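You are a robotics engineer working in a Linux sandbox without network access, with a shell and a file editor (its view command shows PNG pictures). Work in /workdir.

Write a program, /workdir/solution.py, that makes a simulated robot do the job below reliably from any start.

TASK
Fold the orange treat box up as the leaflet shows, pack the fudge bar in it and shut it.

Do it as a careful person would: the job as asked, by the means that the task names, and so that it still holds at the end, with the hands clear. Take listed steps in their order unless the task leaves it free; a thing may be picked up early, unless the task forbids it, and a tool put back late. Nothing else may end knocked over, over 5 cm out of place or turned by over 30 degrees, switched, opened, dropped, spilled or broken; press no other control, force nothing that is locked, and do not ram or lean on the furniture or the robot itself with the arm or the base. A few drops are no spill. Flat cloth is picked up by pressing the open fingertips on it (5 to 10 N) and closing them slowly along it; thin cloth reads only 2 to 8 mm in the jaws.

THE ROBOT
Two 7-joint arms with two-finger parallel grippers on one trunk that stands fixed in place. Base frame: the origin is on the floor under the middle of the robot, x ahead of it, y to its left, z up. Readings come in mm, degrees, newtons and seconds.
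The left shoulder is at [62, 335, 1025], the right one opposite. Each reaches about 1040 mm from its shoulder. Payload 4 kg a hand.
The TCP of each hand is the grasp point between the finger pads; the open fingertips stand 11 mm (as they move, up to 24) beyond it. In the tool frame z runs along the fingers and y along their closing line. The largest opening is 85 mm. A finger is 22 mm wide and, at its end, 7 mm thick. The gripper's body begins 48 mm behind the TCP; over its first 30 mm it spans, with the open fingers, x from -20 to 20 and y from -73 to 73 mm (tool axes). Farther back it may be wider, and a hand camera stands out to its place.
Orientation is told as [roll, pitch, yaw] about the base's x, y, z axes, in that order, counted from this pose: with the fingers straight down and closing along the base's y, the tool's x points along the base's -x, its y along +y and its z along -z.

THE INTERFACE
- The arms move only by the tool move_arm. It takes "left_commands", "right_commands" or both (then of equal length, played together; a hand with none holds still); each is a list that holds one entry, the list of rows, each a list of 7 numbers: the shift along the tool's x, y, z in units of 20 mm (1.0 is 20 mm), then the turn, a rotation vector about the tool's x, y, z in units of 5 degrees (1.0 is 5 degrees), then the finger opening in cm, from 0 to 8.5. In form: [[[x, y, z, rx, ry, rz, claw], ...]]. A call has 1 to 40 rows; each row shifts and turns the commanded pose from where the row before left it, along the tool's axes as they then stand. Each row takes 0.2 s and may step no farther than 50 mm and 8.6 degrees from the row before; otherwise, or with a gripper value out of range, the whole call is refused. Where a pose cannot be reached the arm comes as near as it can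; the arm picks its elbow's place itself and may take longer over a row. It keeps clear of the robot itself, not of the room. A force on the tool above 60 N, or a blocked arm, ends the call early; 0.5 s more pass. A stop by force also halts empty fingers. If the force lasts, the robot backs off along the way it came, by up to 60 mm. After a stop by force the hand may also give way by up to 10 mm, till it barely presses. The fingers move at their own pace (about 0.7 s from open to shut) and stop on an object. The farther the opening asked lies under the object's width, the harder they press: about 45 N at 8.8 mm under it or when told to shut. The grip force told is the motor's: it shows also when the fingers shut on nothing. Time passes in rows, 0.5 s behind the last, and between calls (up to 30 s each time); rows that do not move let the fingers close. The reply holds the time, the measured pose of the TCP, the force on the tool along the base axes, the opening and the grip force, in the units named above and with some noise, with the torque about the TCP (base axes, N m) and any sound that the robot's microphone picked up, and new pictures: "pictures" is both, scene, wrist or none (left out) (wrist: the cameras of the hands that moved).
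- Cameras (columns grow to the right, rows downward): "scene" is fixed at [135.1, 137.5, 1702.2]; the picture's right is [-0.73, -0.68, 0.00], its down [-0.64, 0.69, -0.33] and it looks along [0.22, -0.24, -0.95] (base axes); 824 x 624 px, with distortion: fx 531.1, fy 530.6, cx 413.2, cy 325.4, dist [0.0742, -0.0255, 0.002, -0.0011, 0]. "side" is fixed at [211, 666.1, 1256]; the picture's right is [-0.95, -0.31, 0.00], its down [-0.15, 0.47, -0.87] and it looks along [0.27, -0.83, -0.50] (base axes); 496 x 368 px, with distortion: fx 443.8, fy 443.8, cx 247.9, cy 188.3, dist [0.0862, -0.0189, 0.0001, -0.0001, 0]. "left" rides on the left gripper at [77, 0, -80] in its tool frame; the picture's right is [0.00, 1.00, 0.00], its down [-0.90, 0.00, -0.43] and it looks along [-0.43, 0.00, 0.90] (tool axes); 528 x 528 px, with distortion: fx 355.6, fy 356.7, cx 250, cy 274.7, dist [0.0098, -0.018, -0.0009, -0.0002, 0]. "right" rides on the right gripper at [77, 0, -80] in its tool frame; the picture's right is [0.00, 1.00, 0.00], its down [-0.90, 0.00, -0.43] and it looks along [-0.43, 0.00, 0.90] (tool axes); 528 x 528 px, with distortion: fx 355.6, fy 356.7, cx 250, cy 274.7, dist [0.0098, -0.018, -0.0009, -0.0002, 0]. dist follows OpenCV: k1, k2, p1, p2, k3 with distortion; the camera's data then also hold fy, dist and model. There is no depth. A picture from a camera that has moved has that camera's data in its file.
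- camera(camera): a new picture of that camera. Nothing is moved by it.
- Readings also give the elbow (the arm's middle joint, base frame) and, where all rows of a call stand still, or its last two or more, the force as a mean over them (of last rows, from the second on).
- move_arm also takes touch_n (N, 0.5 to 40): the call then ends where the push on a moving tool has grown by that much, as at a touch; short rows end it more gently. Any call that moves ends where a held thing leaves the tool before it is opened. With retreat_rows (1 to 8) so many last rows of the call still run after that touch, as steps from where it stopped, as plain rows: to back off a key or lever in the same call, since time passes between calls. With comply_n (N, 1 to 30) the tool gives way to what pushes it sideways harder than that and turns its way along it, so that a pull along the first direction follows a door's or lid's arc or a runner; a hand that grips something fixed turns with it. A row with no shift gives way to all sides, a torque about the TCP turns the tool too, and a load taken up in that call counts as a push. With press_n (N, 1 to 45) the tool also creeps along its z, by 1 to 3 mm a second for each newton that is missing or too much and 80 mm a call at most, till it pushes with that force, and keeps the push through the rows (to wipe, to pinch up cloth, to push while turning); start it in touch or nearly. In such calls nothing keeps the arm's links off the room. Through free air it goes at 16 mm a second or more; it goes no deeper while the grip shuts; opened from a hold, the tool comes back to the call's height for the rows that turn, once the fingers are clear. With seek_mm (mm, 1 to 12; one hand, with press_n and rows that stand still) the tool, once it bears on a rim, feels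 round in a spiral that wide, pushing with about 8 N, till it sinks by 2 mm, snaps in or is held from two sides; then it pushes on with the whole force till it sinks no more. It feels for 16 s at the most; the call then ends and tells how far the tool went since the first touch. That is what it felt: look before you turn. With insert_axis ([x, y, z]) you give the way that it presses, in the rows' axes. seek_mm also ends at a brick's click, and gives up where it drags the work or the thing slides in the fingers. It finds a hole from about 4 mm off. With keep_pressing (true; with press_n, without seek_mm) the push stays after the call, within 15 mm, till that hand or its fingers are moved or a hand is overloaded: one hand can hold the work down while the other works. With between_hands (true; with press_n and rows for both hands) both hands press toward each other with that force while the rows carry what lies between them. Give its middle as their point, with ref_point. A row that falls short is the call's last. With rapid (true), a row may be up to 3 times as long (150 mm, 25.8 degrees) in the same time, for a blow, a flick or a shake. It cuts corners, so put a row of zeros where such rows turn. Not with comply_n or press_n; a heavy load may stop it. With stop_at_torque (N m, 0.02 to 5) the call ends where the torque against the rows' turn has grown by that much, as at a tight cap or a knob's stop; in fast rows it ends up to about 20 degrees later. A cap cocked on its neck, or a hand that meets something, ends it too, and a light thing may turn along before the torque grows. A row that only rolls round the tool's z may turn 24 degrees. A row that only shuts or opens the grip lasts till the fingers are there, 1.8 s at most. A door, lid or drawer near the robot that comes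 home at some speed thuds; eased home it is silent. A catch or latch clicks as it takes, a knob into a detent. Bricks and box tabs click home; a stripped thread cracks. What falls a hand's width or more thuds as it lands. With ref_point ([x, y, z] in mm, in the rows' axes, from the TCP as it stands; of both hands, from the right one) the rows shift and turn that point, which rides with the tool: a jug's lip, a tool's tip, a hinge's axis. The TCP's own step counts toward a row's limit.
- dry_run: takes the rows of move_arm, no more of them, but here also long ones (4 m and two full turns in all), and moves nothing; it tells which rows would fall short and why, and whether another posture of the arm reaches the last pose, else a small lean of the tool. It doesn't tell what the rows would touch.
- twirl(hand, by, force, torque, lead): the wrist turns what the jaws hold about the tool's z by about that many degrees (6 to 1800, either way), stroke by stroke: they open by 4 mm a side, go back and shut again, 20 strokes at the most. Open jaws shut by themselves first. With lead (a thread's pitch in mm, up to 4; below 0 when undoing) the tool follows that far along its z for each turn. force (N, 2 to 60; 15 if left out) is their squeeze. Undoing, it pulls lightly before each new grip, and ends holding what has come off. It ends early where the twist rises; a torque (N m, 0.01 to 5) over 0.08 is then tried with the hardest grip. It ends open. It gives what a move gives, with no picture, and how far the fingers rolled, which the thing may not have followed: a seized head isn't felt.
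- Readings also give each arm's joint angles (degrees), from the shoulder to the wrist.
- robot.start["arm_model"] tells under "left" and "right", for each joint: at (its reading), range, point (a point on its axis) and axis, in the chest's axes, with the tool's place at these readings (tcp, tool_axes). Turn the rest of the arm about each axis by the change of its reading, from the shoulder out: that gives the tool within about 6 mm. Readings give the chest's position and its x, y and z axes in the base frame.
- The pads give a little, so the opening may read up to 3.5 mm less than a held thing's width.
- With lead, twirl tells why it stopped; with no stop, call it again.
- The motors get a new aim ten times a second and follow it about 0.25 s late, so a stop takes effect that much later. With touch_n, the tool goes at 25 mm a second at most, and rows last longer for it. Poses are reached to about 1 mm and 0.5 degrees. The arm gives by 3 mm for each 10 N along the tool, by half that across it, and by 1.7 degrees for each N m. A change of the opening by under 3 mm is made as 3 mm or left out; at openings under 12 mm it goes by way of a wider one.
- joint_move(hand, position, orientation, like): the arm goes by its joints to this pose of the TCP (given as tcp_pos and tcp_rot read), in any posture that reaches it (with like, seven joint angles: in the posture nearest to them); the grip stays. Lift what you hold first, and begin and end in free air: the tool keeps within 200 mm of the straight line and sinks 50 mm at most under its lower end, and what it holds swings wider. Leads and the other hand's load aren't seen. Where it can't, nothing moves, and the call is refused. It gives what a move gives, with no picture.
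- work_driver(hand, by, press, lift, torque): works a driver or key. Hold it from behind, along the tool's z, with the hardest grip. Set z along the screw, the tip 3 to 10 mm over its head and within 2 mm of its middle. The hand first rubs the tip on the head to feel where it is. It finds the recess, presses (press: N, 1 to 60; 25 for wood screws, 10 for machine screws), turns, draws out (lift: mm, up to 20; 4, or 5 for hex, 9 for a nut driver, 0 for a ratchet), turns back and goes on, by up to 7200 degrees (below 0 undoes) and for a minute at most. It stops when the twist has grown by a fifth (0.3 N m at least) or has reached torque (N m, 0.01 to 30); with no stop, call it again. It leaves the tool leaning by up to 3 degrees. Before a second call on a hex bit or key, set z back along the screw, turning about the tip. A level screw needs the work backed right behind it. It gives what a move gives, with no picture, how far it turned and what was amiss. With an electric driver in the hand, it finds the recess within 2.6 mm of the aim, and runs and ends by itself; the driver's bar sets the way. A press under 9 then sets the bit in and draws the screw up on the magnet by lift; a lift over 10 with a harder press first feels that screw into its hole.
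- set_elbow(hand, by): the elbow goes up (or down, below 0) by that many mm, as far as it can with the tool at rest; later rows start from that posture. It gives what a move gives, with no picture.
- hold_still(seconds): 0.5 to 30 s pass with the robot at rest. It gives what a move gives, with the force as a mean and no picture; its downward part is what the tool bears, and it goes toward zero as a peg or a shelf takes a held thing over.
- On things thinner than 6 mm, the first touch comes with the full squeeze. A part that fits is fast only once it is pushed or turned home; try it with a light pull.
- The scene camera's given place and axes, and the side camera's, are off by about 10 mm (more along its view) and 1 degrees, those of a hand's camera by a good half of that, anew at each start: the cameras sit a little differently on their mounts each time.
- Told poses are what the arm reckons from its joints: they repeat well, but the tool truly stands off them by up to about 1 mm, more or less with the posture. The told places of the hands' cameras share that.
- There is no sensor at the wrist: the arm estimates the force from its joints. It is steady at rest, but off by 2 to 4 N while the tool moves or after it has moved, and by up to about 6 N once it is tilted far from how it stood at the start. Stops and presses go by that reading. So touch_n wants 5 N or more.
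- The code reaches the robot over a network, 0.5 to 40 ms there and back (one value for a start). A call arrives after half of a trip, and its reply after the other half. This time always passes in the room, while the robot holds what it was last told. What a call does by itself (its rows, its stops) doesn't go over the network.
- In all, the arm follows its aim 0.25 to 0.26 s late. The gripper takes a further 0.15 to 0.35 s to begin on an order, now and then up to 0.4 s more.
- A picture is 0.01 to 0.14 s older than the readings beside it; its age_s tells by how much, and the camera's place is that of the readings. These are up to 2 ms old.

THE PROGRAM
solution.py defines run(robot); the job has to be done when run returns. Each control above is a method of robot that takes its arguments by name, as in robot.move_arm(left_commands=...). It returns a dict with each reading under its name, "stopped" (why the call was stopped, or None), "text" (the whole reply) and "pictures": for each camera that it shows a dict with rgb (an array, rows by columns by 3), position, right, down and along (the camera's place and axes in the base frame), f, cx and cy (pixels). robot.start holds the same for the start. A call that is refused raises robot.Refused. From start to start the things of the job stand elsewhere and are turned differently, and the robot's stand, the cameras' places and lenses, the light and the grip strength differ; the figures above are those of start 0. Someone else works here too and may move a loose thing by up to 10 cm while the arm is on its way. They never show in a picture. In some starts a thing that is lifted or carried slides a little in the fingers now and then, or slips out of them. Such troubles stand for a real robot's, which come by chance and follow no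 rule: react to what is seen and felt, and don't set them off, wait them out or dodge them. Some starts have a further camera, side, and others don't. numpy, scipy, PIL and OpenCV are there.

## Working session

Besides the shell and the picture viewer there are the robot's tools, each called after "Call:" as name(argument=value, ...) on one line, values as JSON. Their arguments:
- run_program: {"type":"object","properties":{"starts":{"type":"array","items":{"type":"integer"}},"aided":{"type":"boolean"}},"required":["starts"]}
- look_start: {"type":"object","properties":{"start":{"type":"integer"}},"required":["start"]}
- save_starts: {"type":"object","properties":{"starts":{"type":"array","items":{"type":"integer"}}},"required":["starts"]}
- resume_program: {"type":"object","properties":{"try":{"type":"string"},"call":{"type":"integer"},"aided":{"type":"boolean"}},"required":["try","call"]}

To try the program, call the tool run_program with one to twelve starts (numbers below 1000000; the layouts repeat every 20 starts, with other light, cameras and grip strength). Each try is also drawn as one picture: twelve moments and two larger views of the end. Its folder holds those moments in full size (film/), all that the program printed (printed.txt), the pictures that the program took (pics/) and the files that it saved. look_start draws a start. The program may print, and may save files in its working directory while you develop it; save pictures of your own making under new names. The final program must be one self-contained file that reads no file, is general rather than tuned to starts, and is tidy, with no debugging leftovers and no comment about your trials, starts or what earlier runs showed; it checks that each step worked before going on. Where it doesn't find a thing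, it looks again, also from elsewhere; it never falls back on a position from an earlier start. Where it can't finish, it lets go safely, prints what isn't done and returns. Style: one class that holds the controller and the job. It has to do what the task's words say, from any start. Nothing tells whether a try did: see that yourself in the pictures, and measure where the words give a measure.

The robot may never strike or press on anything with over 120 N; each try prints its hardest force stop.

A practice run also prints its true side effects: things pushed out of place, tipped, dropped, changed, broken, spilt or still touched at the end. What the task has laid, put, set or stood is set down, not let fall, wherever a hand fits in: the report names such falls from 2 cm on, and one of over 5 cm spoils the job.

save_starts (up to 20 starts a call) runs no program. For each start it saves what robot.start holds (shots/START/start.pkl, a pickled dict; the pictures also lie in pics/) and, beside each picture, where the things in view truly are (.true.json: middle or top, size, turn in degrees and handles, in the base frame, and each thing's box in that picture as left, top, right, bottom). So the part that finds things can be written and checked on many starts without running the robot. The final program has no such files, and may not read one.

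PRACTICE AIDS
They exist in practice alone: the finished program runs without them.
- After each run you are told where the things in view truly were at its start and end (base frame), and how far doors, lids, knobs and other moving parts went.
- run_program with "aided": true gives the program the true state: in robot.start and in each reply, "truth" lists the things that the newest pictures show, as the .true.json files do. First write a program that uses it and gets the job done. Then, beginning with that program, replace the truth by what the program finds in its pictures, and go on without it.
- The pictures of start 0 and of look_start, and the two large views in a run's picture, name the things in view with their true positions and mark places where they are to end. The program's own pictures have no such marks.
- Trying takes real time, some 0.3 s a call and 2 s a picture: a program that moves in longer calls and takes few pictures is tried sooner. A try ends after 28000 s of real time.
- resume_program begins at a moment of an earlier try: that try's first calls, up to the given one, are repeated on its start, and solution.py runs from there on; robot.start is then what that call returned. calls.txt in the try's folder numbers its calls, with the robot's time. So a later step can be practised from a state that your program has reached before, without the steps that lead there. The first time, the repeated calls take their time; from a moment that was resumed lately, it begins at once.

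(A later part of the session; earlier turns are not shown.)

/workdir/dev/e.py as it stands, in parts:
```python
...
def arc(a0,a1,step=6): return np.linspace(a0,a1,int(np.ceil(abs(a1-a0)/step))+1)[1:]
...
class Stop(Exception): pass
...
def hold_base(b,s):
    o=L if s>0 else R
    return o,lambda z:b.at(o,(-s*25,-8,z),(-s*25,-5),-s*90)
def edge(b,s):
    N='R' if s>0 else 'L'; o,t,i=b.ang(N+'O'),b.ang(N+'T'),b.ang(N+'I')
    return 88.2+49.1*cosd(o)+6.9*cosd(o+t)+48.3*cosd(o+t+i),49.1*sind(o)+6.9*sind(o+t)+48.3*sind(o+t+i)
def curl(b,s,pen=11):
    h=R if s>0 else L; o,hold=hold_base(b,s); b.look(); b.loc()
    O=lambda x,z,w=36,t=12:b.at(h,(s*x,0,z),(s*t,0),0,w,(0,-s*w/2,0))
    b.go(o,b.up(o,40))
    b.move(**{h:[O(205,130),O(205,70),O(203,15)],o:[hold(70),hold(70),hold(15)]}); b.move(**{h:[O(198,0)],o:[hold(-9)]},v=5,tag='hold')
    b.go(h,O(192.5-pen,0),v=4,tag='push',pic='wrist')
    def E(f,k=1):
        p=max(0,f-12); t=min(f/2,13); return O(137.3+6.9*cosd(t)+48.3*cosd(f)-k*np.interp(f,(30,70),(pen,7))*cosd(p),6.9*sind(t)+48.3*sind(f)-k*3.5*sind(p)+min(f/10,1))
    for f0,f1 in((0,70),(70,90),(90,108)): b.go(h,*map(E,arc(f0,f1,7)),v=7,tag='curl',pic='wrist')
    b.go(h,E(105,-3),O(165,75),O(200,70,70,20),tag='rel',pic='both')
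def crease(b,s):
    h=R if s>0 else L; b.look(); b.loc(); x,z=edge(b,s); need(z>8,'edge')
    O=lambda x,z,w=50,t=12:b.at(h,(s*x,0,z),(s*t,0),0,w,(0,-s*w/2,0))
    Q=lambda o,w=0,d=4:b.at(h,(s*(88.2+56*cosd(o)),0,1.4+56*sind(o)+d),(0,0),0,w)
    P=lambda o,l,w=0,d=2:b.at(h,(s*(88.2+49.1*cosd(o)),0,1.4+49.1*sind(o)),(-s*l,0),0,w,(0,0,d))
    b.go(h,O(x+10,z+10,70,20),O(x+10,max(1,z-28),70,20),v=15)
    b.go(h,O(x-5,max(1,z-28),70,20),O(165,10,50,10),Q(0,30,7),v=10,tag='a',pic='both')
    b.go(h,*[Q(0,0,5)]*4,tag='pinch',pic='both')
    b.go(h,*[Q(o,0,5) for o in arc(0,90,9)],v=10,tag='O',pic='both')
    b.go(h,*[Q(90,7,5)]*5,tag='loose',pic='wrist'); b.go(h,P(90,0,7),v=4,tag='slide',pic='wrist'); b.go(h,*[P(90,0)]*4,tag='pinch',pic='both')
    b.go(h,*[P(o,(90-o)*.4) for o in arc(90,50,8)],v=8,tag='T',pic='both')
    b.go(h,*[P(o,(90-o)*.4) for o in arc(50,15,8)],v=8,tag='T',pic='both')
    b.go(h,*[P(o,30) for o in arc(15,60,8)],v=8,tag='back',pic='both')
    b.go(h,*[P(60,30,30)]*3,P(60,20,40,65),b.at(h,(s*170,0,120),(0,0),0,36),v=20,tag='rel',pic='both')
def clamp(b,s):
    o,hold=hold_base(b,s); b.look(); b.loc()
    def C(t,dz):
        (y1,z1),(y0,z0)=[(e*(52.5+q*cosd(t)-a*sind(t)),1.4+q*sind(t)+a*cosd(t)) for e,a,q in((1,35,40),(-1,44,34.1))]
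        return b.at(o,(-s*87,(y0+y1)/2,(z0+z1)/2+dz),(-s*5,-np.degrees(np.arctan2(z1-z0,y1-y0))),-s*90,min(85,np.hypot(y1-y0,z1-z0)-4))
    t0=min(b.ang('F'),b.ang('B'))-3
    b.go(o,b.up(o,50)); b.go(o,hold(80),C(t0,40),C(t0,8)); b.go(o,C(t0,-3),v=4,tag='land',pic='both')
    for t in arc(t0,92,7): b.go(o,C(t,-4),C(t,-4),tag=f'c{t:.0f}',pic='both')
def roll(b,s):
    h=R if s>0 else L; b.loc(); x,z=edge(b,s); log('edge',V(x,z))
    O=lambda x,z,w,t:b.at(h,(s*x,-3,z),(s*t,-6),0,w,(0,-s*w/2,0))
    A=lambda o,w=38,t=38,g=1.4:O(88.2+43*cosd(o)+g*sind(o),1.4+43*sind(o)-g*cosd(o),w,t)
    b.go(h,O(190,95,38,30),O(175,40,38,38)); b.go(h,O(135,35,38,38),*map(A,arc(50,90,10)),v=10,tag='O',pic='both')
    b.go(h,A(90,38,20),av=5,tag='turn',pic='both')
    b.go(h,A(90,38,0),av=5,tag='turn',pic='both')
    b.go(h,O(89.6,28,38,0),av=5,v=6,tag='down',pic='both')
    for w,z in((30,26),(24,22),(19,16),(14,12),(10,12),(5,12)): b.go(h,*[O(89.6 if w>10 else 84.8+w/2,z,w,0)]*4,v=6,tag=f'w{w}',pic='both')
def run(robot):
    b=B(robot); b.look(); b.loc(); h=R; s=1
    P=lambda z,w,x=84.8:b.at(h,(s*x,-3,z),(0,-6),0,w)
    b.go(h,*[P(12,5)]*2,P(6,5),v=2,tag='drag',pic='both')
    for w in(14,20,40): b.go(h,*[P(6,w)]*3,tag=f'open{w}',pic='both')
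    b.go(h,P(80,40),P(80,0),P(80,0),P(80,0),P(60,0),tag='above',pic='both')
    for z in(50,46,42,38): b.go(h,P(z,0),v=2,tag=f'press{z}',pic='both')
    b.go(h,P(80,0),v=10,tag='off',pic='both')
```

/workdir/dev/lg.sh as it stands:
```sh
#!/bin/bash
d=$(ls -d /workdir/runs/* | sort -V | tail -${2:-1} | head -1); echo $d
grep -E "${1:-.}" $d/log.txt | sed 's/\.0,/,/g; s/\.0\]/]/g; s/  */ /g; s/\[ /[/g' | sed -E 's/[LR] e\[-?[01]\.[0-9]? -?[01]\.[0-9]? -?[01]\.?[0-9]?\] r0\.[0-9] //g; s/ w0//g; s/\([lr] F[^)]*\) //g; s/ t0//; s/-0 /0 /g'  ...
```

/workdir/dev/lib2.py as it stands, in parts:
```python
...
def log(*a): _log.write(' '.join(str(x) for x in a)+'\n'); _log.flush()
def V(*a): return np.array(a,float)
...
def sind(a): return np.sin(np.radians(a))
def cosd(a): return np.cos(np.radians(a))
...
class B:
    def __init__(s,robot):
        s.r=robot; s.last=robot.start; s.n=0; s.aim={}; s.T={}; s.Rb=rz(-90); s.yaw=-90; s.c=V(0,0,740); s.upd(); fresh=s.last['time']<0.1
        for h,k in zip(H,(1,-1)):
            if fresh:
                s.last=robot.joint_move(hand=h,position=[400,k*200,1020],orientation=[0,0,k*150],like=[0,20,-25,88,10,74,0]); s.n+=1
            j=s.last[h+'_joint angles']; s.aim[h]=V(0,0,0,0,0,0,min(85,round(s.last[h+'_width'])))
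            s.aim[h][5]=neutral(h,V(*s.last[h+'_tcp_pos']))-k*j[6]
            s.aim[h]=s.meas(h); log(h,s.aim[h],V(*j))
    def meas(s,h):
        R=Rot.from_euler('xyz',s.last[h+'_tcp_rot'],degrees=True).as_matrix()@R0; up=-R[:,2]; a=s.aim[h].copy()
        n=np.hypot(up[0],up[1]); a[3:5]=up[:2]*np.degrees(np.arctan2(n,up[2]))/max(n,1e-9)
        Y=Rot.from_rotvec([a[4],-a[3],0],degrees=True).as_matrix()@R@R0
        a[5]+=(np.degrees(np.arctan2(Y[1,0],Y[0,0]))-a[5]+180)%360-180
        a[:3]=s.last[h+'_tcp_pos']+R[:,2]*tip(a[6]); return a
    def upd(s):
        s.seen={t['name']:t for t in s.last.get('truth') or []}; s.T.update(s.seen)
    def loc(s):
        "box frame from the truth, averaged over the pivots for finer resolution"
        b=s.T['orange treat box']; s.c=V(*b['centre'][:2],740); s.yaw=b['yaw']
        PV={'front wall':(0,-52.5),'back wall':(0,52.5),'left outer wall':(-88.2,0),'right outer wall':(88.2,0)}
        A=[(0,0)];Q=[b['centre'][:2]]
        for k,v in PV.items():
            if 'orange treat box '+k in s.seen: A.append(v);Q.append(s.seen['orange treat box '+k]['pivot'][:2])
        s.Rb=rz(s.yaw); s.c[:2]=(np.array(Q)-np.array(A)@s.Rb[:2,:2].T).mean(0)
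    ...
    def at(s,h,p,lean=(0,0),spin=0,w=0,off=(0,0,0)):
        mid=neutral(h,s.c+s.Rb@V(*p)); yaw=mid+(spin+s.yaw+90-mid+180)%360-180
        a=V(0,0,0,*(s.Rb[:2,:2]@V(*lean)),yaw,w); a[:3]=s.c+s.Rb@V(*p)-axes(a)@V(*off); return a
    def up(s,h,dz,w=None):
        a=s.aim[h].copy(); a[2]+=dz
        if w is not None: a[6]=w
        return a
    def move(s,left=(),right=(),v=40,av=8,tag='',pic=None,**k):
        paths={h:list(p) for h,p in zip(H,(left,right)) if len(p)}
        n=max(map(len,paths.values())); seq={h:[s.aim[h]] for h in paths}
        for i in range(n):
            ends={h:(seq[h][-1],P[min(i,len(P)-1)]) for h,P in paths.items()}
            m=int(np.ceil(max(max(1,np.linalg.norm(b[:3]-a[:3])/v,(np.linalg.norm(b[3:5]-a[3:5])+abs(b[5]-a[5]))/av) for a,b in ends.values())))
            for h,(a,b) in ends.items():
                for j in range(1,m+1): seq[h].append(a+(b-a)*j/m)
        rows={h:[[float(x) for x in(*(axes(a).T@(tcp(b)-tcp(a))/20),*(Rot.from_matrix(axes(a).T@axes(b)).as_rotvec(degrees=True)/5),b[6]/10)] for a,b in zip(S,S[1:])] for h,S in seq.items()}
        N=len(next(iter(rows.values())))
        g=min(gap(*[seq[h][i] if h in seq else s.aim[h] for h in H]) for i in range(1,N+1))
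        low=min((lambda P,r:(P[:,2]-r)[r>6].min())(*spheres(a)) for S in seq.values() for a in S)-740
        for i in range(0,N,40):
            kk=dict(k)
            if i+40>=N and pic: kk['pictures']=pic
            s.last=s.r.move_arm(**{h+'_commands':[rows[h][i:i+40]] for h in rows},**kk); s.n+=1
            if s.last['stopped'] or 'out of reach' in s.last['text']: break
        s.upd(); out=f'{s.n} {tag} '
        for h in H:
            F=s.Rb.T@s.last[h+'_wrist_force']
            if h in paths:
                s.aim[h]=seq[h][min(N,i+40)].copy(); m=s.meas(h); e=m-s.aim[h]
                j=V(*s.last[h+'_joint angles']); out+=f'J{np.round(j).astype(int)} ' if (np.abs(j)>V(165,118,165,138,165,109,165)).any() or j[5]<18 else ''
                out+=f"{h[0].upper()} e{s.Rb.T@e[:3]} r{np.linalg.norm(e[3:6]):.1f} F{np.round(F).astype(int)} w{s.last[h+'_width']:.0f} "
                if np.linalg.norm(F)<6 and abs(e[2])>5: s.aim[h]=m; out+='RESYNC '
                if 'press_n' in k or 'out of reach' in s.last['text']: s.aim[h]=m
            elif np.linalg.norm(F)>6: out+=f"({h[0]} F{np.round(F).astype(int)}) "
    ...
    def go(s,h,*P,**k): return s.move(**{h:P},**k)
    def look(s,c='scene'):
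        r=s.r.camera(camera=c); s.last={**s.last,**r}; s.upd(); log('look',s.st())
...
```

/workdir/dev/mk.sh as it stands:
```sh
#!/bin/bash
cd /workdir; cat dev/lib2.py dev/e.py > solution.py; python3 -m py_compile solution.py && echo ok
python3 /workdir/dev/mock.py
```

```bash
cd /workdir && dev/lg.sh . 1 300
```

```text
/workdir/runs/033_start1
left [495.9 47.4 778.6 -15.2 5.1 269. 19. ] [63.3 42.7 41.3 109.8 -52.3 28.7 -77.9]
right [484.7 -123.7 752.1 -6. 0.3 -0. 9. ] [9.8 43.7 -27.3 106.2 40.1 34.9 116.9]
look box[38 488 1] 0 F=88 lfe=88 lbe=88 rfe=90 rbe=90 RO=90 RT=76 RI=104
1 drag R e[0.4 -0.5 6.2] r0.1 F[5 -3 16] w10 | box[0 0 1] 0 F=88 lfe=88 lbe=88 rfe=90 rbe=90 RO=90 RT=76 RI=104
2 open14 F[0 -1 1] w14 | box[0 0 1] 0 F=88 lfe=88 lbe=88 rfe=89 rbe=89 RO=90 RT=77 RI=102
3 open20 F[0 -1 1] w20 | box[0 0 1] 0 F=88 lfe=88 lbe=88 rfe=89 rbe=89 RO=90 RT=77 RI=102
4 open40 F[0 0 1] w40 | box[0 0 1] 0 F=88 lfe=88 lbe=88 rfe=89 rbe=89 RO=90 RT=77 RI=102
5 above F[1 -1 2] | box[0 0 1] 0 lfe=88 lbe=88 rfe=89 rbe=89 RO=90 RT=77 RI=102
6 press50 R e[-1.1 0.4 3.1] r0.3 F[1 -2 9] | box[0 0 1] 0 lfe=88 lbe=88 rfe=90 rbe=90 RO=90 RT=81 RI=98 heard: click, click
7 press46 R e[-1.6 0.4 6.9] r0.2 F[0 -2 15] | box[0 0 1] 0 lfe=88 lbe=88 rfe=90 rbe=90 RO=90 RT=81 RI=98
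8 press42 R e[-1.7 0.3 10.2] r0.2 F[1 -4 22] | box[0 0 1] 0 lfe=88 lbe=88 rfe=90 rbe=90 RO=90 RT=88 RI=93
9 press38 R e[-1.8 0.4 13.7] r0.2 F[2 -5 28] | box[0 0 1] 0 lfe=88 lbe=88 rfe=90 rbe=90 RO=90 RT=93 RI=87
10 off F[-1 1 0] | box[0 0 1] 0 lfe=88 lbe=88 rfe=89 rbe=89 RO=89 RT=92 RI=87
```

```bash
cd /workdir
python3 - <<'E'
s=open('dev/lib2.py').read()
s=s.replace("""        s.upd(); out=f'{s.n} {tag} '
""","""        if s.last['stopped'] and 'held thing' in s.last['text'] and not keep:
            import re; j=i+int(re.search(r'row (\\d+)',s.last['text']).group(1)) if re.search(r'row (\\d+)',s.last['text']) else N
            rest={h:seq[h][min(j,N):] if h in seq else [s.aim[h]] for h in H}; log('  benign stop',tag,j,N)
            for h in H: s.aim[h]=rest[h][0].copy(); s.aim[h]=s.meas(h)
            return s.move(**rest,v=v,av=av,tag=tag,pic=pic,**k)
        s.upd(); out=f'{s.n} {tag} '
""").replace("tag='',pic=None,**k):\n        paths","tag='',pic=None,keep=False,**k):\n        paths")
s=s.replace("s.aim={};","s.aim={}; s.clicks=0;").replace("s.n+=1\n            if s.last['stopped'] or","s.n+=1; s.clicks+=s.last['text'].count('click')\n            if s.last['stopped'] or")
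open('dev/lib2.py','w').write(s)
s=open('dev/e_030.py').read()
s=s.replace("""    b.go(h,*[P(o,(90-o)*.4) for o in arc(90,50,8)],v=8,tag='T',pic='both')
    b.go(h,*[P(o,(90-o)*.4) for o in arc(50,15,8)],v=8,tag='T',pic='both')
    b.go(h,*[P(o,30) for o in arc(15,60,8)],v=8,tag='back',pic='both')
    b.go(h,*[P(60,30,30)]*3,P(60,20,40,65),b.at(h,(s*170,0,120),(0,0),0,36),v=20,tag='rel',pic='both')
""","""    b.go(h,*[P(o,(90-o)*.36) for o in arc(90,12,8)],v=8,tag='T',pic='both')
    b.go(h,P(20,12),P(28,0),*[P(28,0,30)]*3,P(28,0,40,75),b.at(h,(s*190,-10,130),(s*10,0),0,0),v=20,tag='rel',pic='both')
    o,hold=hold_base(b,s); b.go(o,hold(15),hold(110))
""")
s=s.replace("b.go(o,b.up(o,40))\n","b.move(**{o:[hold(130)],h:[O(205,140)]})\n")
s=s.replace("b.go(o,b.up(o,50)); b.go(o,hold(80),C(t0,40),C(t0,8))","h=R if s>0 else L; b.move(**{o:[C(t0,90)],h:[b.at(h,(s*190,0,130),(s*20,0),0,38)]}); b.go(o,C(t0,8))")
s=s.replace("for t in arc(t0,92,7): b.go(o,C(t,-4),C(t,-4),tag=f'c{t:.0f}',pic='both')","b.go(o,*[C(t,-4.5) for t in arc(t0,92,7) for _ in range(3)],tag='clamp',pic='both')")
a=s.index("def roll")
s=s[:a]+'''def roll(b,s):
    h=R if s>0 else L; b.loc(); x,z=edge(b,s); log('edge',V(x,z))
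    O=lambda x,z,w,t:b.at(h,(s*x,-3,z),(s*t,-6),0,w,(0,-s*w/2,0))
    A=lambda o,w=38,t=38,g=1.4:O(88.2+43*cosd(o)+g*sind(o),1.4+43*sind(o)-g*cosd(o),w,t)
    b.go(h,O(200,120,38,30),O(185,30,38,38)); b.go(h,O(150,26,38,38),O(130,28,38,38),*map(A,arc(40,90,10)),v=10,tag='O',pic='both')
    b.go(h,A(90,38,0),O(89.6,28,38,0),av=5,v=6,tag='down',pic='both')
    b.go(h,*[O(89.6 if w>10 else 84.8+w/2,z,w,0) for w,z in((30,26),(24,22),(19,16),(14,12),(10,12),(5,12)) for _ in range(3)],v=6,tag='pinch',pic='both')
    P=lambda z,w,x=84.8:b.at(h,(s*x,-3,z),(0,-6),0,w)
    b.go(h,*[P(12,25)]*3,P(75,25),*[P(70,0)]*3,P(58,0),tag='above',pic='both')
    b.go(h,P(39,0),v=3,tag='press',pic='both'); b.go(h,P(45,0),v=3)
def run(robot):
    b=B(robot); b.loc()
    try:
        b.go(R,b.up(R,30)); b.go(L,b.up(L,30))
        for s in(1,-1): curl(b,s); crease(b,s)
        clamp(b,1); roll(b,1); b.go(L,b.up(L,20),b.up(L,90),tag='off',pic='both'); roll(b,-1)
        b.move([b.up(L,60)],[b.up(R,60)],tag='off',pic='both')
    except Stop: pass
'''
open('dev/e.py','w').write(s)
E
dev/mk.sh
```

```text
ok
mock ok 
```

Call:
resume_program(try="022_start1", call=65, aided=true)

```text
start 1: the program ran to its end; ended at 304 s after 64 calls; force stops 0; side effects: none; picture: runs/034_start1/film.png
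truly, at the start (base frame, mm): orange treat box middle [427.0, -17.0, 741.0], turned -173.0 degrees; fudge bar middle [330.0, 290.0, 751.0], turned 151.0 degrees; orange treat box inside top [427.0, -21.0, 743.0], turned -173.0 degrees; orange treat box back wall middle [436.0, -94.0, 741.0], turned to -0.0 degrees (shut 90.0, open 0.0); orange treat box lid middle [446.0, -168.0, 741.0], turned to -0.0 degrees (shut 90.0, open 0.0); orange treat box left back ear middle [543.0, -79.0, 741.0], turned to 0.0 degrees (shut 90.0, open 0.0); orange treat box left lid wing middle [540.0, -158.0, 741.0], turned to 0.0 degrees (shut 90.0, open 0.0); orange treat box right back ear middle [330.0, -106.0, 741.0], turned to 0.0 degrees (shut 90.0, open 0.0); orange treat box right lid wing middle [352.0, -181.0, 741.0], turned to 0.0 degrees (shut 90.0, open 0.0); orange treat box tuck flap middle [454.0, -240.0, 741.0], turned to -0.0 degrees (shut 90.0, open 0.0); orange treat box left outer wall middle [539.0, -3.0, 741.0], turned to -0.0 degrees (shut 90.0, open 0.0); orange treat box left front ear middle [524.0, 71.0, 741.0], turned to -0.0 degrees (shut 90.0, open 0.0); orange treat box right outer wall middle [315.0, -31.0, 741.0], turned to -0.0 degrees (shut 90.0, open 0.0); orange treat box front wall middle [417.0, 59.0, 741.0], turned to 0.0 degrees (shut 90.0, open 0.0); orange treat box left wall top middle [567.0, 0.0, 741.0], turned to 0.0 degrees (shut 90.0, open 0.0); orange treat box right wall top middle [287.0, -35.0, 741.0], turned to -0.0 degrees (shut 90.0, open 0.0)
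truly, at the end (base frame, mm): orange treat box middle [489.0, -36.0, 741.0], turned -90.0 degrees; fudge bar middle [330.0, 290.0, 751.0], turned 151.0 degrees; orange treat box inside top [493.0, -36.0, 743.0], turned -90.0 degrees; orange treat box left lid wing middle [546.0, 59.0, 843.0], turned to 0.1 degrees (shut 90.0, open 0.0); orange treat box right lid wing middle [546.0, -130.0, 843.0], turned to 0.2 degrees (shut 90.0, open 0.0); orange treat box left inner wall middle [489.0, 73.0, 796.0], turned to 59.0 degrees (shut 90.0, open 0.0); orange treat box right wall top middle [489.0, -121.0, 791.0], turned to 89.9 degrees (shut 90.0, open 0.0); orange treat box right inner wall middle [489.0, -117.0, 767.0], turned to 89.2 degrees (shut 90.0, open 0.0); orange treat box left wall top middle [489.0, 91.0, 776.0], turned to 39.5 degrees (shut 90.0, open 0.0); orange treat box right outer wall middle [489.0, -124.0, 766.0], turned to 89.4 degrees (shut 90.0, open 0.0); orange treat box right front ear middle [458.0, -121.0, 765.0], turned to 89.4 degrees (shut 90.0, open 0.0); orange treat box left front ear middle [458.0, 50.0, 765.0], turned to 88.1 degrees (shut 90.0, open 0.0); orange treat box lid middle [546.0, -36.0, 841.0], turned to -1.0 degrees (shut 90.0, open 0.0); orange treat box right back ear middle [519.0, -121.0, 765.0], turned to 89.4 degrees (shut 90.0, open 0.0); orange treat box left back ear middle [520.0, 50.0, 765.0], turned to 87.6 degrees (shut 90.0, open 0.0); orange treat box tuck flap middle [549.0, -36.0, 913.0], turned to 1.2 degrees (shut 90.0, open 0.0)
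truly, parts that move: orange treat box back wall turns from 90 (shut) to 0 (open) degrees: -0 at the start, -0 to 89 on the way, 88.1 at the end; orange treat box lid turns from 90 (shut) to 0 (open) degrees: -0 at the start, -1.2 to -0 on the way, -1 at the end; orange treat box left back ear turns from 90 (shut) to 0 (open) degrees: 0 at the start, 0 to 91.7 on the way, 87.6 at the end; orange treat box left lid wing turns from 90 (shut) to 0 (open) degrees: 0 at the start, 0 to 0.1 on the way, 0.1 at the end; orange treat box right back ear turns from 90 (shut) to 0 (open) degrees: 0 at the start, 0 to 90.9 on the way, 89.4 at the end; orange treat box right lid wing turns from 90 (shut) to 0 (open) degrees: 0 at the start, 0 to 0.2 on the way, 0.2 at the end; orange treat box tuck flap turns from 90 (shut) to 0 (open) degrees: -0 at the start, -0 to 1.3 on the way, 1.2 at the end; orange treat box left outer wall turns from 90 (shut) to 0 (open) degrees: -0 at the start, -0 to 90.5 on the way, 28 at the end
```

```bash
cd /workdir && dev/lg.sh 'box|GAP|J\[|stop|reach|edge|ABORT|heard' 1 300 | sed -E 's/[lr][fb]e=(8[0-9]|90) ?//g'
```

```text
/workdir/runs/034_start1
look box[0 0 2] 0 
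6 push R e[7.9 0. 0.4] r0.8 F[13 0 3] w37 | box[0 0 1] 0 F=53 B=49 
7 curl F[6 -1 4] w36 | box[0 0 1] 0 F=53 B=49 RT=12 RI=59
8 curl R e[-0.4 -0.3 0. ] r0.1 F[2 -1 1] w36 | box[0 0 1] 0 F=53 B=49 RT=11 RI=82
9 curl F[2 0 0] w36 | box[0 0 1] 0 F=53 B=49 RO=2 RT=11 RI=98
10 rel F[-1 1 1] w71 | box[0 0 1] 0 F=53 B=49 RI=47
look box[0 0 1] 0 F=53 B=49 RI=47
12 a F[2 -1 0] w30 | box[0 0 1] 0 F=53 B=49 RT=4 RI=67
13 pinch F[3 0 2] w3 | box[0 0 1] 0 F=53 B=49 RO=2 RT=6 RI=81
14 O F[5 2 -9] w3 | box[0 0 3] 0 t1 F=53 B=49 RO=89 RT=-2 RI=2
15 loose R e[-0.3 0.6 2.8] r0.3 F[2 0 2] w7 | box[1 1 1] 0 F=53 B=49 RO=88 RT=-2 RI=11
16 slide F[1 1 2] w7 | box[1 1 1] 0 F=53 B=49 RO=89 RI=10
17 pinch R e[0.1 -0.4 1. ] r0.3 F[2 -1 1] w3 | box[1 1 1] 0 F=53 B=49 rfe=91 rbe=91 RO=91 RT=-3 RI=2
18 T R e[2.9 0.4 2.2] r0.2 F[6 -3 4] w4 | box[1 1 1] 0 F=53 B=49 RO=12 RT=76 RI=32
19 rel F[0 1 1] | box[1 1 1] 0 F=53 B=49 RO=29 RT=37 RI=21
look box[0 0 1] 0 F=53 B=49 RO=29 RT=37 RI=21
21 J[2 28 -18 100 -4 49 165] F[1 -1 -1] w35 F[1 0 -2] | 
24 push L e[-8. 2.8 0.9] r0.9 F[-11 1 2] w37 | box[0 0 1] 0 F=53 B=49 RO=29 RT=37 RI=25
25 curl L e[-1.3 2.8 2.3] r0.6 F[-3 1 0] w36 | box[0 0 1] 0 F=53 B=49 LT=16 LI=55 RO=29 RT=37 RI=25
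26 curl F[-1 1 1] w35 | box[0 0 1] 0 F=53 B=49 LO=5 LT=15 LI=72 RO=29 RT=37 RI=25
27 curl F[-1 1 1] w35 | box[0 0 1] 0 F=53 B=49 LO=5 LT=15 LI=90 RO=29 RT=37 RI=25
28 rel L e[0.4 2.3 1.2] r0.6 F[0 0 0] w70 | box[0 0 1] 0 F=53 B=49 LT=3 LI=43 RO=29 RT=37 RI=25
look box[0 0 1] 0 F=53 B=49 LT=3 LI=43 RO=29 RT=37 RI=25
30 a L e[-0. 2.4 1.6] r0.6 F[0 1 1] w30 | box[0 0 1] 0 F=53 B=49 LO=2 LT=7 LI=62 RO=29 RT=37 RI=25
31 pinch L e[0.3 2.5 1.7] r0.7 F[3 0 0] w3 | box[-1 0 1] 0 F=53 B=49 LO=2 LT=10 LI=78 RO=29 RT=37 RI=25
32 O L e[-2.5 2.5 -1.6] r0.5 F[-2 4 -7] w3 | box[-1 0 1] 0 F=53 B=49 LO=88 LI=2 RO=29 RT=37 RI=25
33 loose L e[0. 1.8 2.8] r0.5 F[0 1 3] w7 | box[-1 0 1] 0 F=53 B=49 LO=87 LI=9 RO=29 RT=37 RI=25
34 slide F[-1 0 1] w6 | box[-1 0 1] 0 F=53 B=49 LO=88 LI=7 RO=29 RT=37 RI=25
35 pinch F[-2 -1 0] w3 | box[-1 1 1] 0 F=54 B=49 LO=90 RO=29 RT=37 RI=25
36 T L e[-2.8 1.6 2.5] r0.6 F[-3 -2 3] w4 | box[-1 1 1] 0 F=54 B=49 LO=12 LT=73 LI=35 RO=29 RT=37 RI=25
37 rel F[1 1 0] | box[-1 1 1] 0 F=54 B=49 LO=29 LT=35 LI=20 RO=29 RT=37 RI=25
look box[0 0 1] 0 F=54 B=49 LO=29 LT=35 LI=20 RO=29 RT=37 RI=25
41 land L e[0.9 2.2 2.3] r0.5 F[1 0 1] w84 | box[0 0 2] 0 F=54 B=49 LO=29 LT=35 LI=20 RO=29 RT=37 RI=25
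42 clamp L e[1.1 2.4 4.6] r0.8 F[1 0 6] w17 | box[0 1 2] 0 F=86 B=89 LO=29 LT=35 LI=20 RT=37 RI=25
edge [132.9 78.3]
44 O F[2 -1 0] w38 | box[0 0 2] 0 B=87 LO=29 LT=35 LI=20 RO=90 RT=38 RI=32
45 down F[3 1 3] w38 | box[0 0 1] 0 F=85 LO=29 LT=35 LI=20 RO=90 RT=65 RI=63
46 pinch F[2 0 6] w9 | box[-2 0 1] 0 F=85 lbe=92 LO=29 LT=35 LI=20 RO=90 RT=71 RI=109
47 above R e[-1.6 -0.6 -0. ] r0.0 F[1 0 1] | box[-2 0 1] 0 B=87 lbe=92 LO=29 LT=35 LI=20 RO=90 RT=71 RI=108
48 press R e[-3.2 -0.5 12.8] r0.2 F[2 -5 29] | box[-2 0 1] 0 B=88 lbe=92 LO=29 LT=35 LI=20 RO=90 RT=90 RI=91 heard: click, click
50 off F[0 0 -1] w20 | box[-2 0 1] 0 F=88 B=88 LI=20 RO=90 RT=91 RI=90
edge [139.1 78.1]
52 J[-37 60 -56 116 28 17 156] L e[1.4 2. 1.3] r0.3 F[0 1 0] w38 | 
53 O J[-21 55 -52 114 25 11 146] L e[0.8 1.5 2.1] r0.4 F[-1 1 -1] w38 | box[0 0 2] 0 LO=89 LT=37 LI=31 RO=90 RT=91 RI=90
54 down L e[0.9 1.6 3. ] r0.5 F[-1 1 2] w39 | box[0 0 1] 0 F=88 LO=90 LT=65 LI=63 RO=90 RT=91 RI=90
55 pinch L e[0.5 1.5 2.1] r0.4 F[-1 0 3] w9 | box[1 0 1] 0 F=88 LO=90 LT=70 LI=110 RO=90 RT=91 RI=89
56 above F[1 0 0] | box[0 0 1] 0 LO=38 LT=46 LI=72 RO=90 RT=91 RI=89
57 press L e[1.7 1.1 5.3] r0.5 F[0 0 8] | box[0 0 1] 0 F=88 LO=27 LT=51 LI=80 RO=90 RT=91 RI=89
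59 off F[0 0 -1] F[0 0 -1] | box[0 0 1] 0 LT=40 LI=59 RO=89 RT=90 RI=89
```

```bash
cd /workdir && cp dev/e.py dev/e_034.py; tail -8 runs/034_start1/calls.txt; python3 - <<'E'
s=open('dev/e.py').read()
c=s.index("def run")
s=s[:c]+'''def run(robot):
    b=B(robot); b.look(); b.loc(); h=L; s=-1
    O=lambda x,z,w,t:b.at(h,(s*x,-3,z),(s*t,-6),0,w,(0,-s*w/2,0))
    P=lambda z,w,x=84.8:b.at(h,(s*x,-3,z),(0,-6),0,w)
    b.go(h,*[O(89.6,z,w,0) for w,z in((30,26),(24,24),(19,24),(14,24)) for _ in range(3)],v=6,tag='pinch',pic='both')
    b.go(h,*[P(24,6.5)]*4,tag='tight',pic='both')
    for z in(18,12,6,2): b.go(h,P(z,6.5),v=3,tag=f'drag{z}',pic='both')
    b.go(h,*[P(10,25)]*3,P(75,25),*[P(70,0)]*3,P(58,0),tag='above',pic='both')
    b.go(h,P(39,0),v=3,tag='press',pic='both'); b.go(h,P(45,0),v=3)
    b.move([b.up(L,60)],[b.up(R,60)],tag='off',pic='both')
'''
open('dev/e.py','w').write(s)
E
dev/mk.sh
```

```text
122 285.4 s move_arm
123 288.5 s move_arm
124 291.2 s move_arm
125 296.0 s move_arm
126 298.8 s move_arm
127 300.7 s move_arm
128 302.4 s move_arm
129 303.5 s move_arm
ok
mock ok 
```

Call:
resume_program(try="034_start1", call=124, aided=true)

```text
start 1: the program ran to its end; ended at 307 s after 11 calls; force stops 0; side effects: none; picture: runs/035_start1/film.png
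truly, at the start (base frame, mm): orange treat box middle [427.0, -17.0, 741.0], turned -173.0 degrees; fudge bar middle [330.0, 290.0, 751.0], turned 151.0 degrees; orange treat box inside top [427.0, -21.0, 743.0], turned -173.0 degrees; orange treat box back wall middle [436.0, -94.0, 741.0], turned to -0.0 degrees (shut 90.0, open 0.0); orange treat box lid middle [446.0, -168.0, 741.0], turned to -0.0 degrees (shut 90.0, open 0.0); orange treat box left back ear middle [543.0, -79.0, 741.0], turned to 0.0 degrees (shut 90.0, open 0.0); orange treat box left lid wing middle [540.0, -158.0, 741.0], turned to 0.0 degrees (shut 90.0, open 0.0); orange treat box right back ear middle [330.0, -106.0, 741.0], turned to 0.0 degrees (shut 90.0, open 0.0); orange treat box right lid wing middle [352.0, -181.0, 741.0], turned to 0.0 degrees (shut 90.0, open 0.0); orange treat box tuck flap middle [454.0, -240.0, 741.0], turned to -0.0 degrees (shut 90.0, open 0.0); orange treat box left outer wall middle [539.0, -3.0, 741.0], turned to -0.0 degrees (shut 90.0, open 0.0); orange treat box left front ear middle [524.0, 71.0, 741.0], turned to -0.0 degrees (shut 90.0, open 0.0); orange treat box right outer wall middle [315.0, -31.0, 741.0], turned to -0.0 degrees (shut 90.0, open 0.0); orange treat box front wall middle [417.0, 59.0, 741.0], turned to 0.0 degrees (shut 90.0, open 0.0); orange treat box left wall top middle [567.0, 0.0, 741.0], turned to 0.0 degrees (shut 90.0, open 0.0); orange treat box right wall top middle [287.0, -35.0, 741.0], turned to -0.0 degrees (shut 90.0, open 0.0)
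truly, at the end (base frame, mm): orange treat box middle [490.0, -36.0, 741.0], turned -90.0 degrees; fudge bar middle [330.0, 290.0, 751.0], turned 151.0 degrees; orange treat box inside top [494.0, -36.0, 743.0], turned -90.0 degrees; orange treat box left lid wing middle [545.0, 58.0, 843.0], turned to 0.1 degrees (shut 90.0, open 0.0); orange treat box right lid wing middle [544.0, -131.0, 843.0], turned to 0.2 degrees (shut 90.0, open 0.0); orange treat box left wall top middle [490.0, 49.0, 790.0], turned to 91.1 degrees (shut 90.0, open 0.0); orange treat box right wall top middle [489.0, -121.0, 790.0], turned to 92.3 degrees (shut 90.0, open 0.0); orange treat box left inner wall middle [490.0, 45.0, 766.0], turned to 88.0 degrees (shut 90.0, open 0.0); orange treat box left outer wall middle [490.0, 52.0, 766.0], turned to 89.4 degrees (shut 90.0, open 0.0); orange treat box right outer wall middle [489.0, -125.0, 766.0], turned to 89.4 degrees (shut 90.0, open 0.0); orange treat box right inner wall middle [489.0, -118.0, 766.0], turned to 86.9 degrees (shut 90.0, open 0.0); orange treat box left front ear middle [460.0, 49.0, 765.0], turned to 89.4 degrees (shut 90.0, open 0.0); orange treat box right front ear middle [459.0, -121.0, 765.0], turned to 89.4 degrees (shut 90.0, open 0.0); orange treat box lid middle [545.0, -36.0, 841.0], turned to -1.0 degrees (shut 90.0, open 0.0); orange treat box left back ear middle [520.0, 49.0, 765.0], turned to 89.4 degrees (shut 90.0, open 0.0); orange treat box right back ear middle [520.0, -121.0, 765.0], turned to 89.4 degrees (shut 90.0, open 0.0)
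truly, parts that move: orange treat box back wall turns from 90 (shut) to 0 (open) degrees: -0 at the start, -0 to 89 on the way, 88.1 at the end; orange treat box lid turns from 90 (shut) to 0 (open) degrees: -0 at the start, -1.2 to -0 on the way, -1 at the end; orange treat box left back ear turns from 90 (shut) to 0 (open) degrees: 0 at the start, 0 to 91.7 on the way, 89.4 at the end; orange treat box left lid wing turns from 90 (shut) to 0 (open) degrees: 0 at the start, 0 to 0.1 on the way, 0.1 at the end; orange treat box right back ear turns from 90 (shut) to 0 (open) degrees: 0 at the start, 0 to 90.9 on the way, 89.4 at the end; orange treat box right lid wing turns from 90 (shut) to 0 (open) degrees: 0 at the start, 0 to 0.2 on the way, 0.2 at the end; orange treat box tuck flap turns from 90 (shut) to 0 (open) degrees: -0 at the start, -0 to 1.3 on the way, 1.2 at the end; orange treat box left outer wall turns from 90 (shut) to 0 (open) degrees: -0 at the start, -0 to 90.6 on the way, 89.4 at the end
```

```bash
cd /workdir && dev/lg.sh 'box|GAP|J\[|stop|reach|edge|ABORT|heard' 1 300 | sed -E 's/[lr][fb]e=(8[0-9]|90) ?//g; s/RO=.*RI=[0-9]*//'
```

```text
/workdir/runs/035_start1
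look box[36 489 1] 0 F=88 LO=90 LT=65 LI=63 
1 pinch F[1 0 -1] w14 | box[0 0 2] 0 F=88 LO=89 LT=73 LI=98 
2 tight F[0 0 0] w10 | box[0 1 2] 0 F=87 LO=90 LT=71 LI=109 
3 drag18 L e[-0.3 0. 4.9] r0.3 F[-2 -2 10] w10 | box[0 1 1] 0 F=87 LO=90 LT=71 LI=110 
4 drag12 L e[-0.1 0.1 10.6] r0.1 F[-4 -5 22] w9 | box[0 1 1] 0 F=87 LO=90 LT=71 LI=109 
5 drag6 L e[0. 1.2 12.4] r0.3 F[-6 -4 24] w10 | box[0 1 1] 0 F=87 LO=90 LT=72 LI=108 
6 drag2 L e[0.1 2.2 12.7] r0.4 F[-7 -3 24] w10 | box[0 1 1] 0 F=87 LO=90 LT=73 LI=107 
7 above F[1 1 -1] | box[0 1 2] 0 LO=90 LT=72 LI=107 
8 press L e[2.4 -0.6 13.2] r0.5 F[-2 -6 26] | box[0 1 1] 0 LO=91 LT=92 LI=89  heard: click, click
10 off L e[0.6 0.2 -2. ] r0.4 F[1 0 -1] R e[2.1 -0.5 -7.5] r0.3 F[0 -1 -1] RESYNC | box[0 1 1] 0 LO=89 LT=91 LI=88 
```

```bash
cd /workdir; ls dev; ls runs | tail -20
```

```text
043_left.json
043_left.png
045_left.json
045_left.png
048_left.json
048_left.png
e.py
e_022.py
e_026.py
e_028.py
e_030.py
e_034.py
e_walls.py
kin.py
lg.sh
lib0.py
lib1.py
lib2.py
m.png
mk.sh
mock.py
mont.py
top.png
top.py
vis.py
016_start1
017_start1
018_start1
019_start1
020_start1
021_start1
022_start1
023_start1
024_start1
025_start1
026_start1
027_start1
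028_start1
029_start1
030_start1
031_start1
032_start1
033_start1
034_start1
035_start1
```

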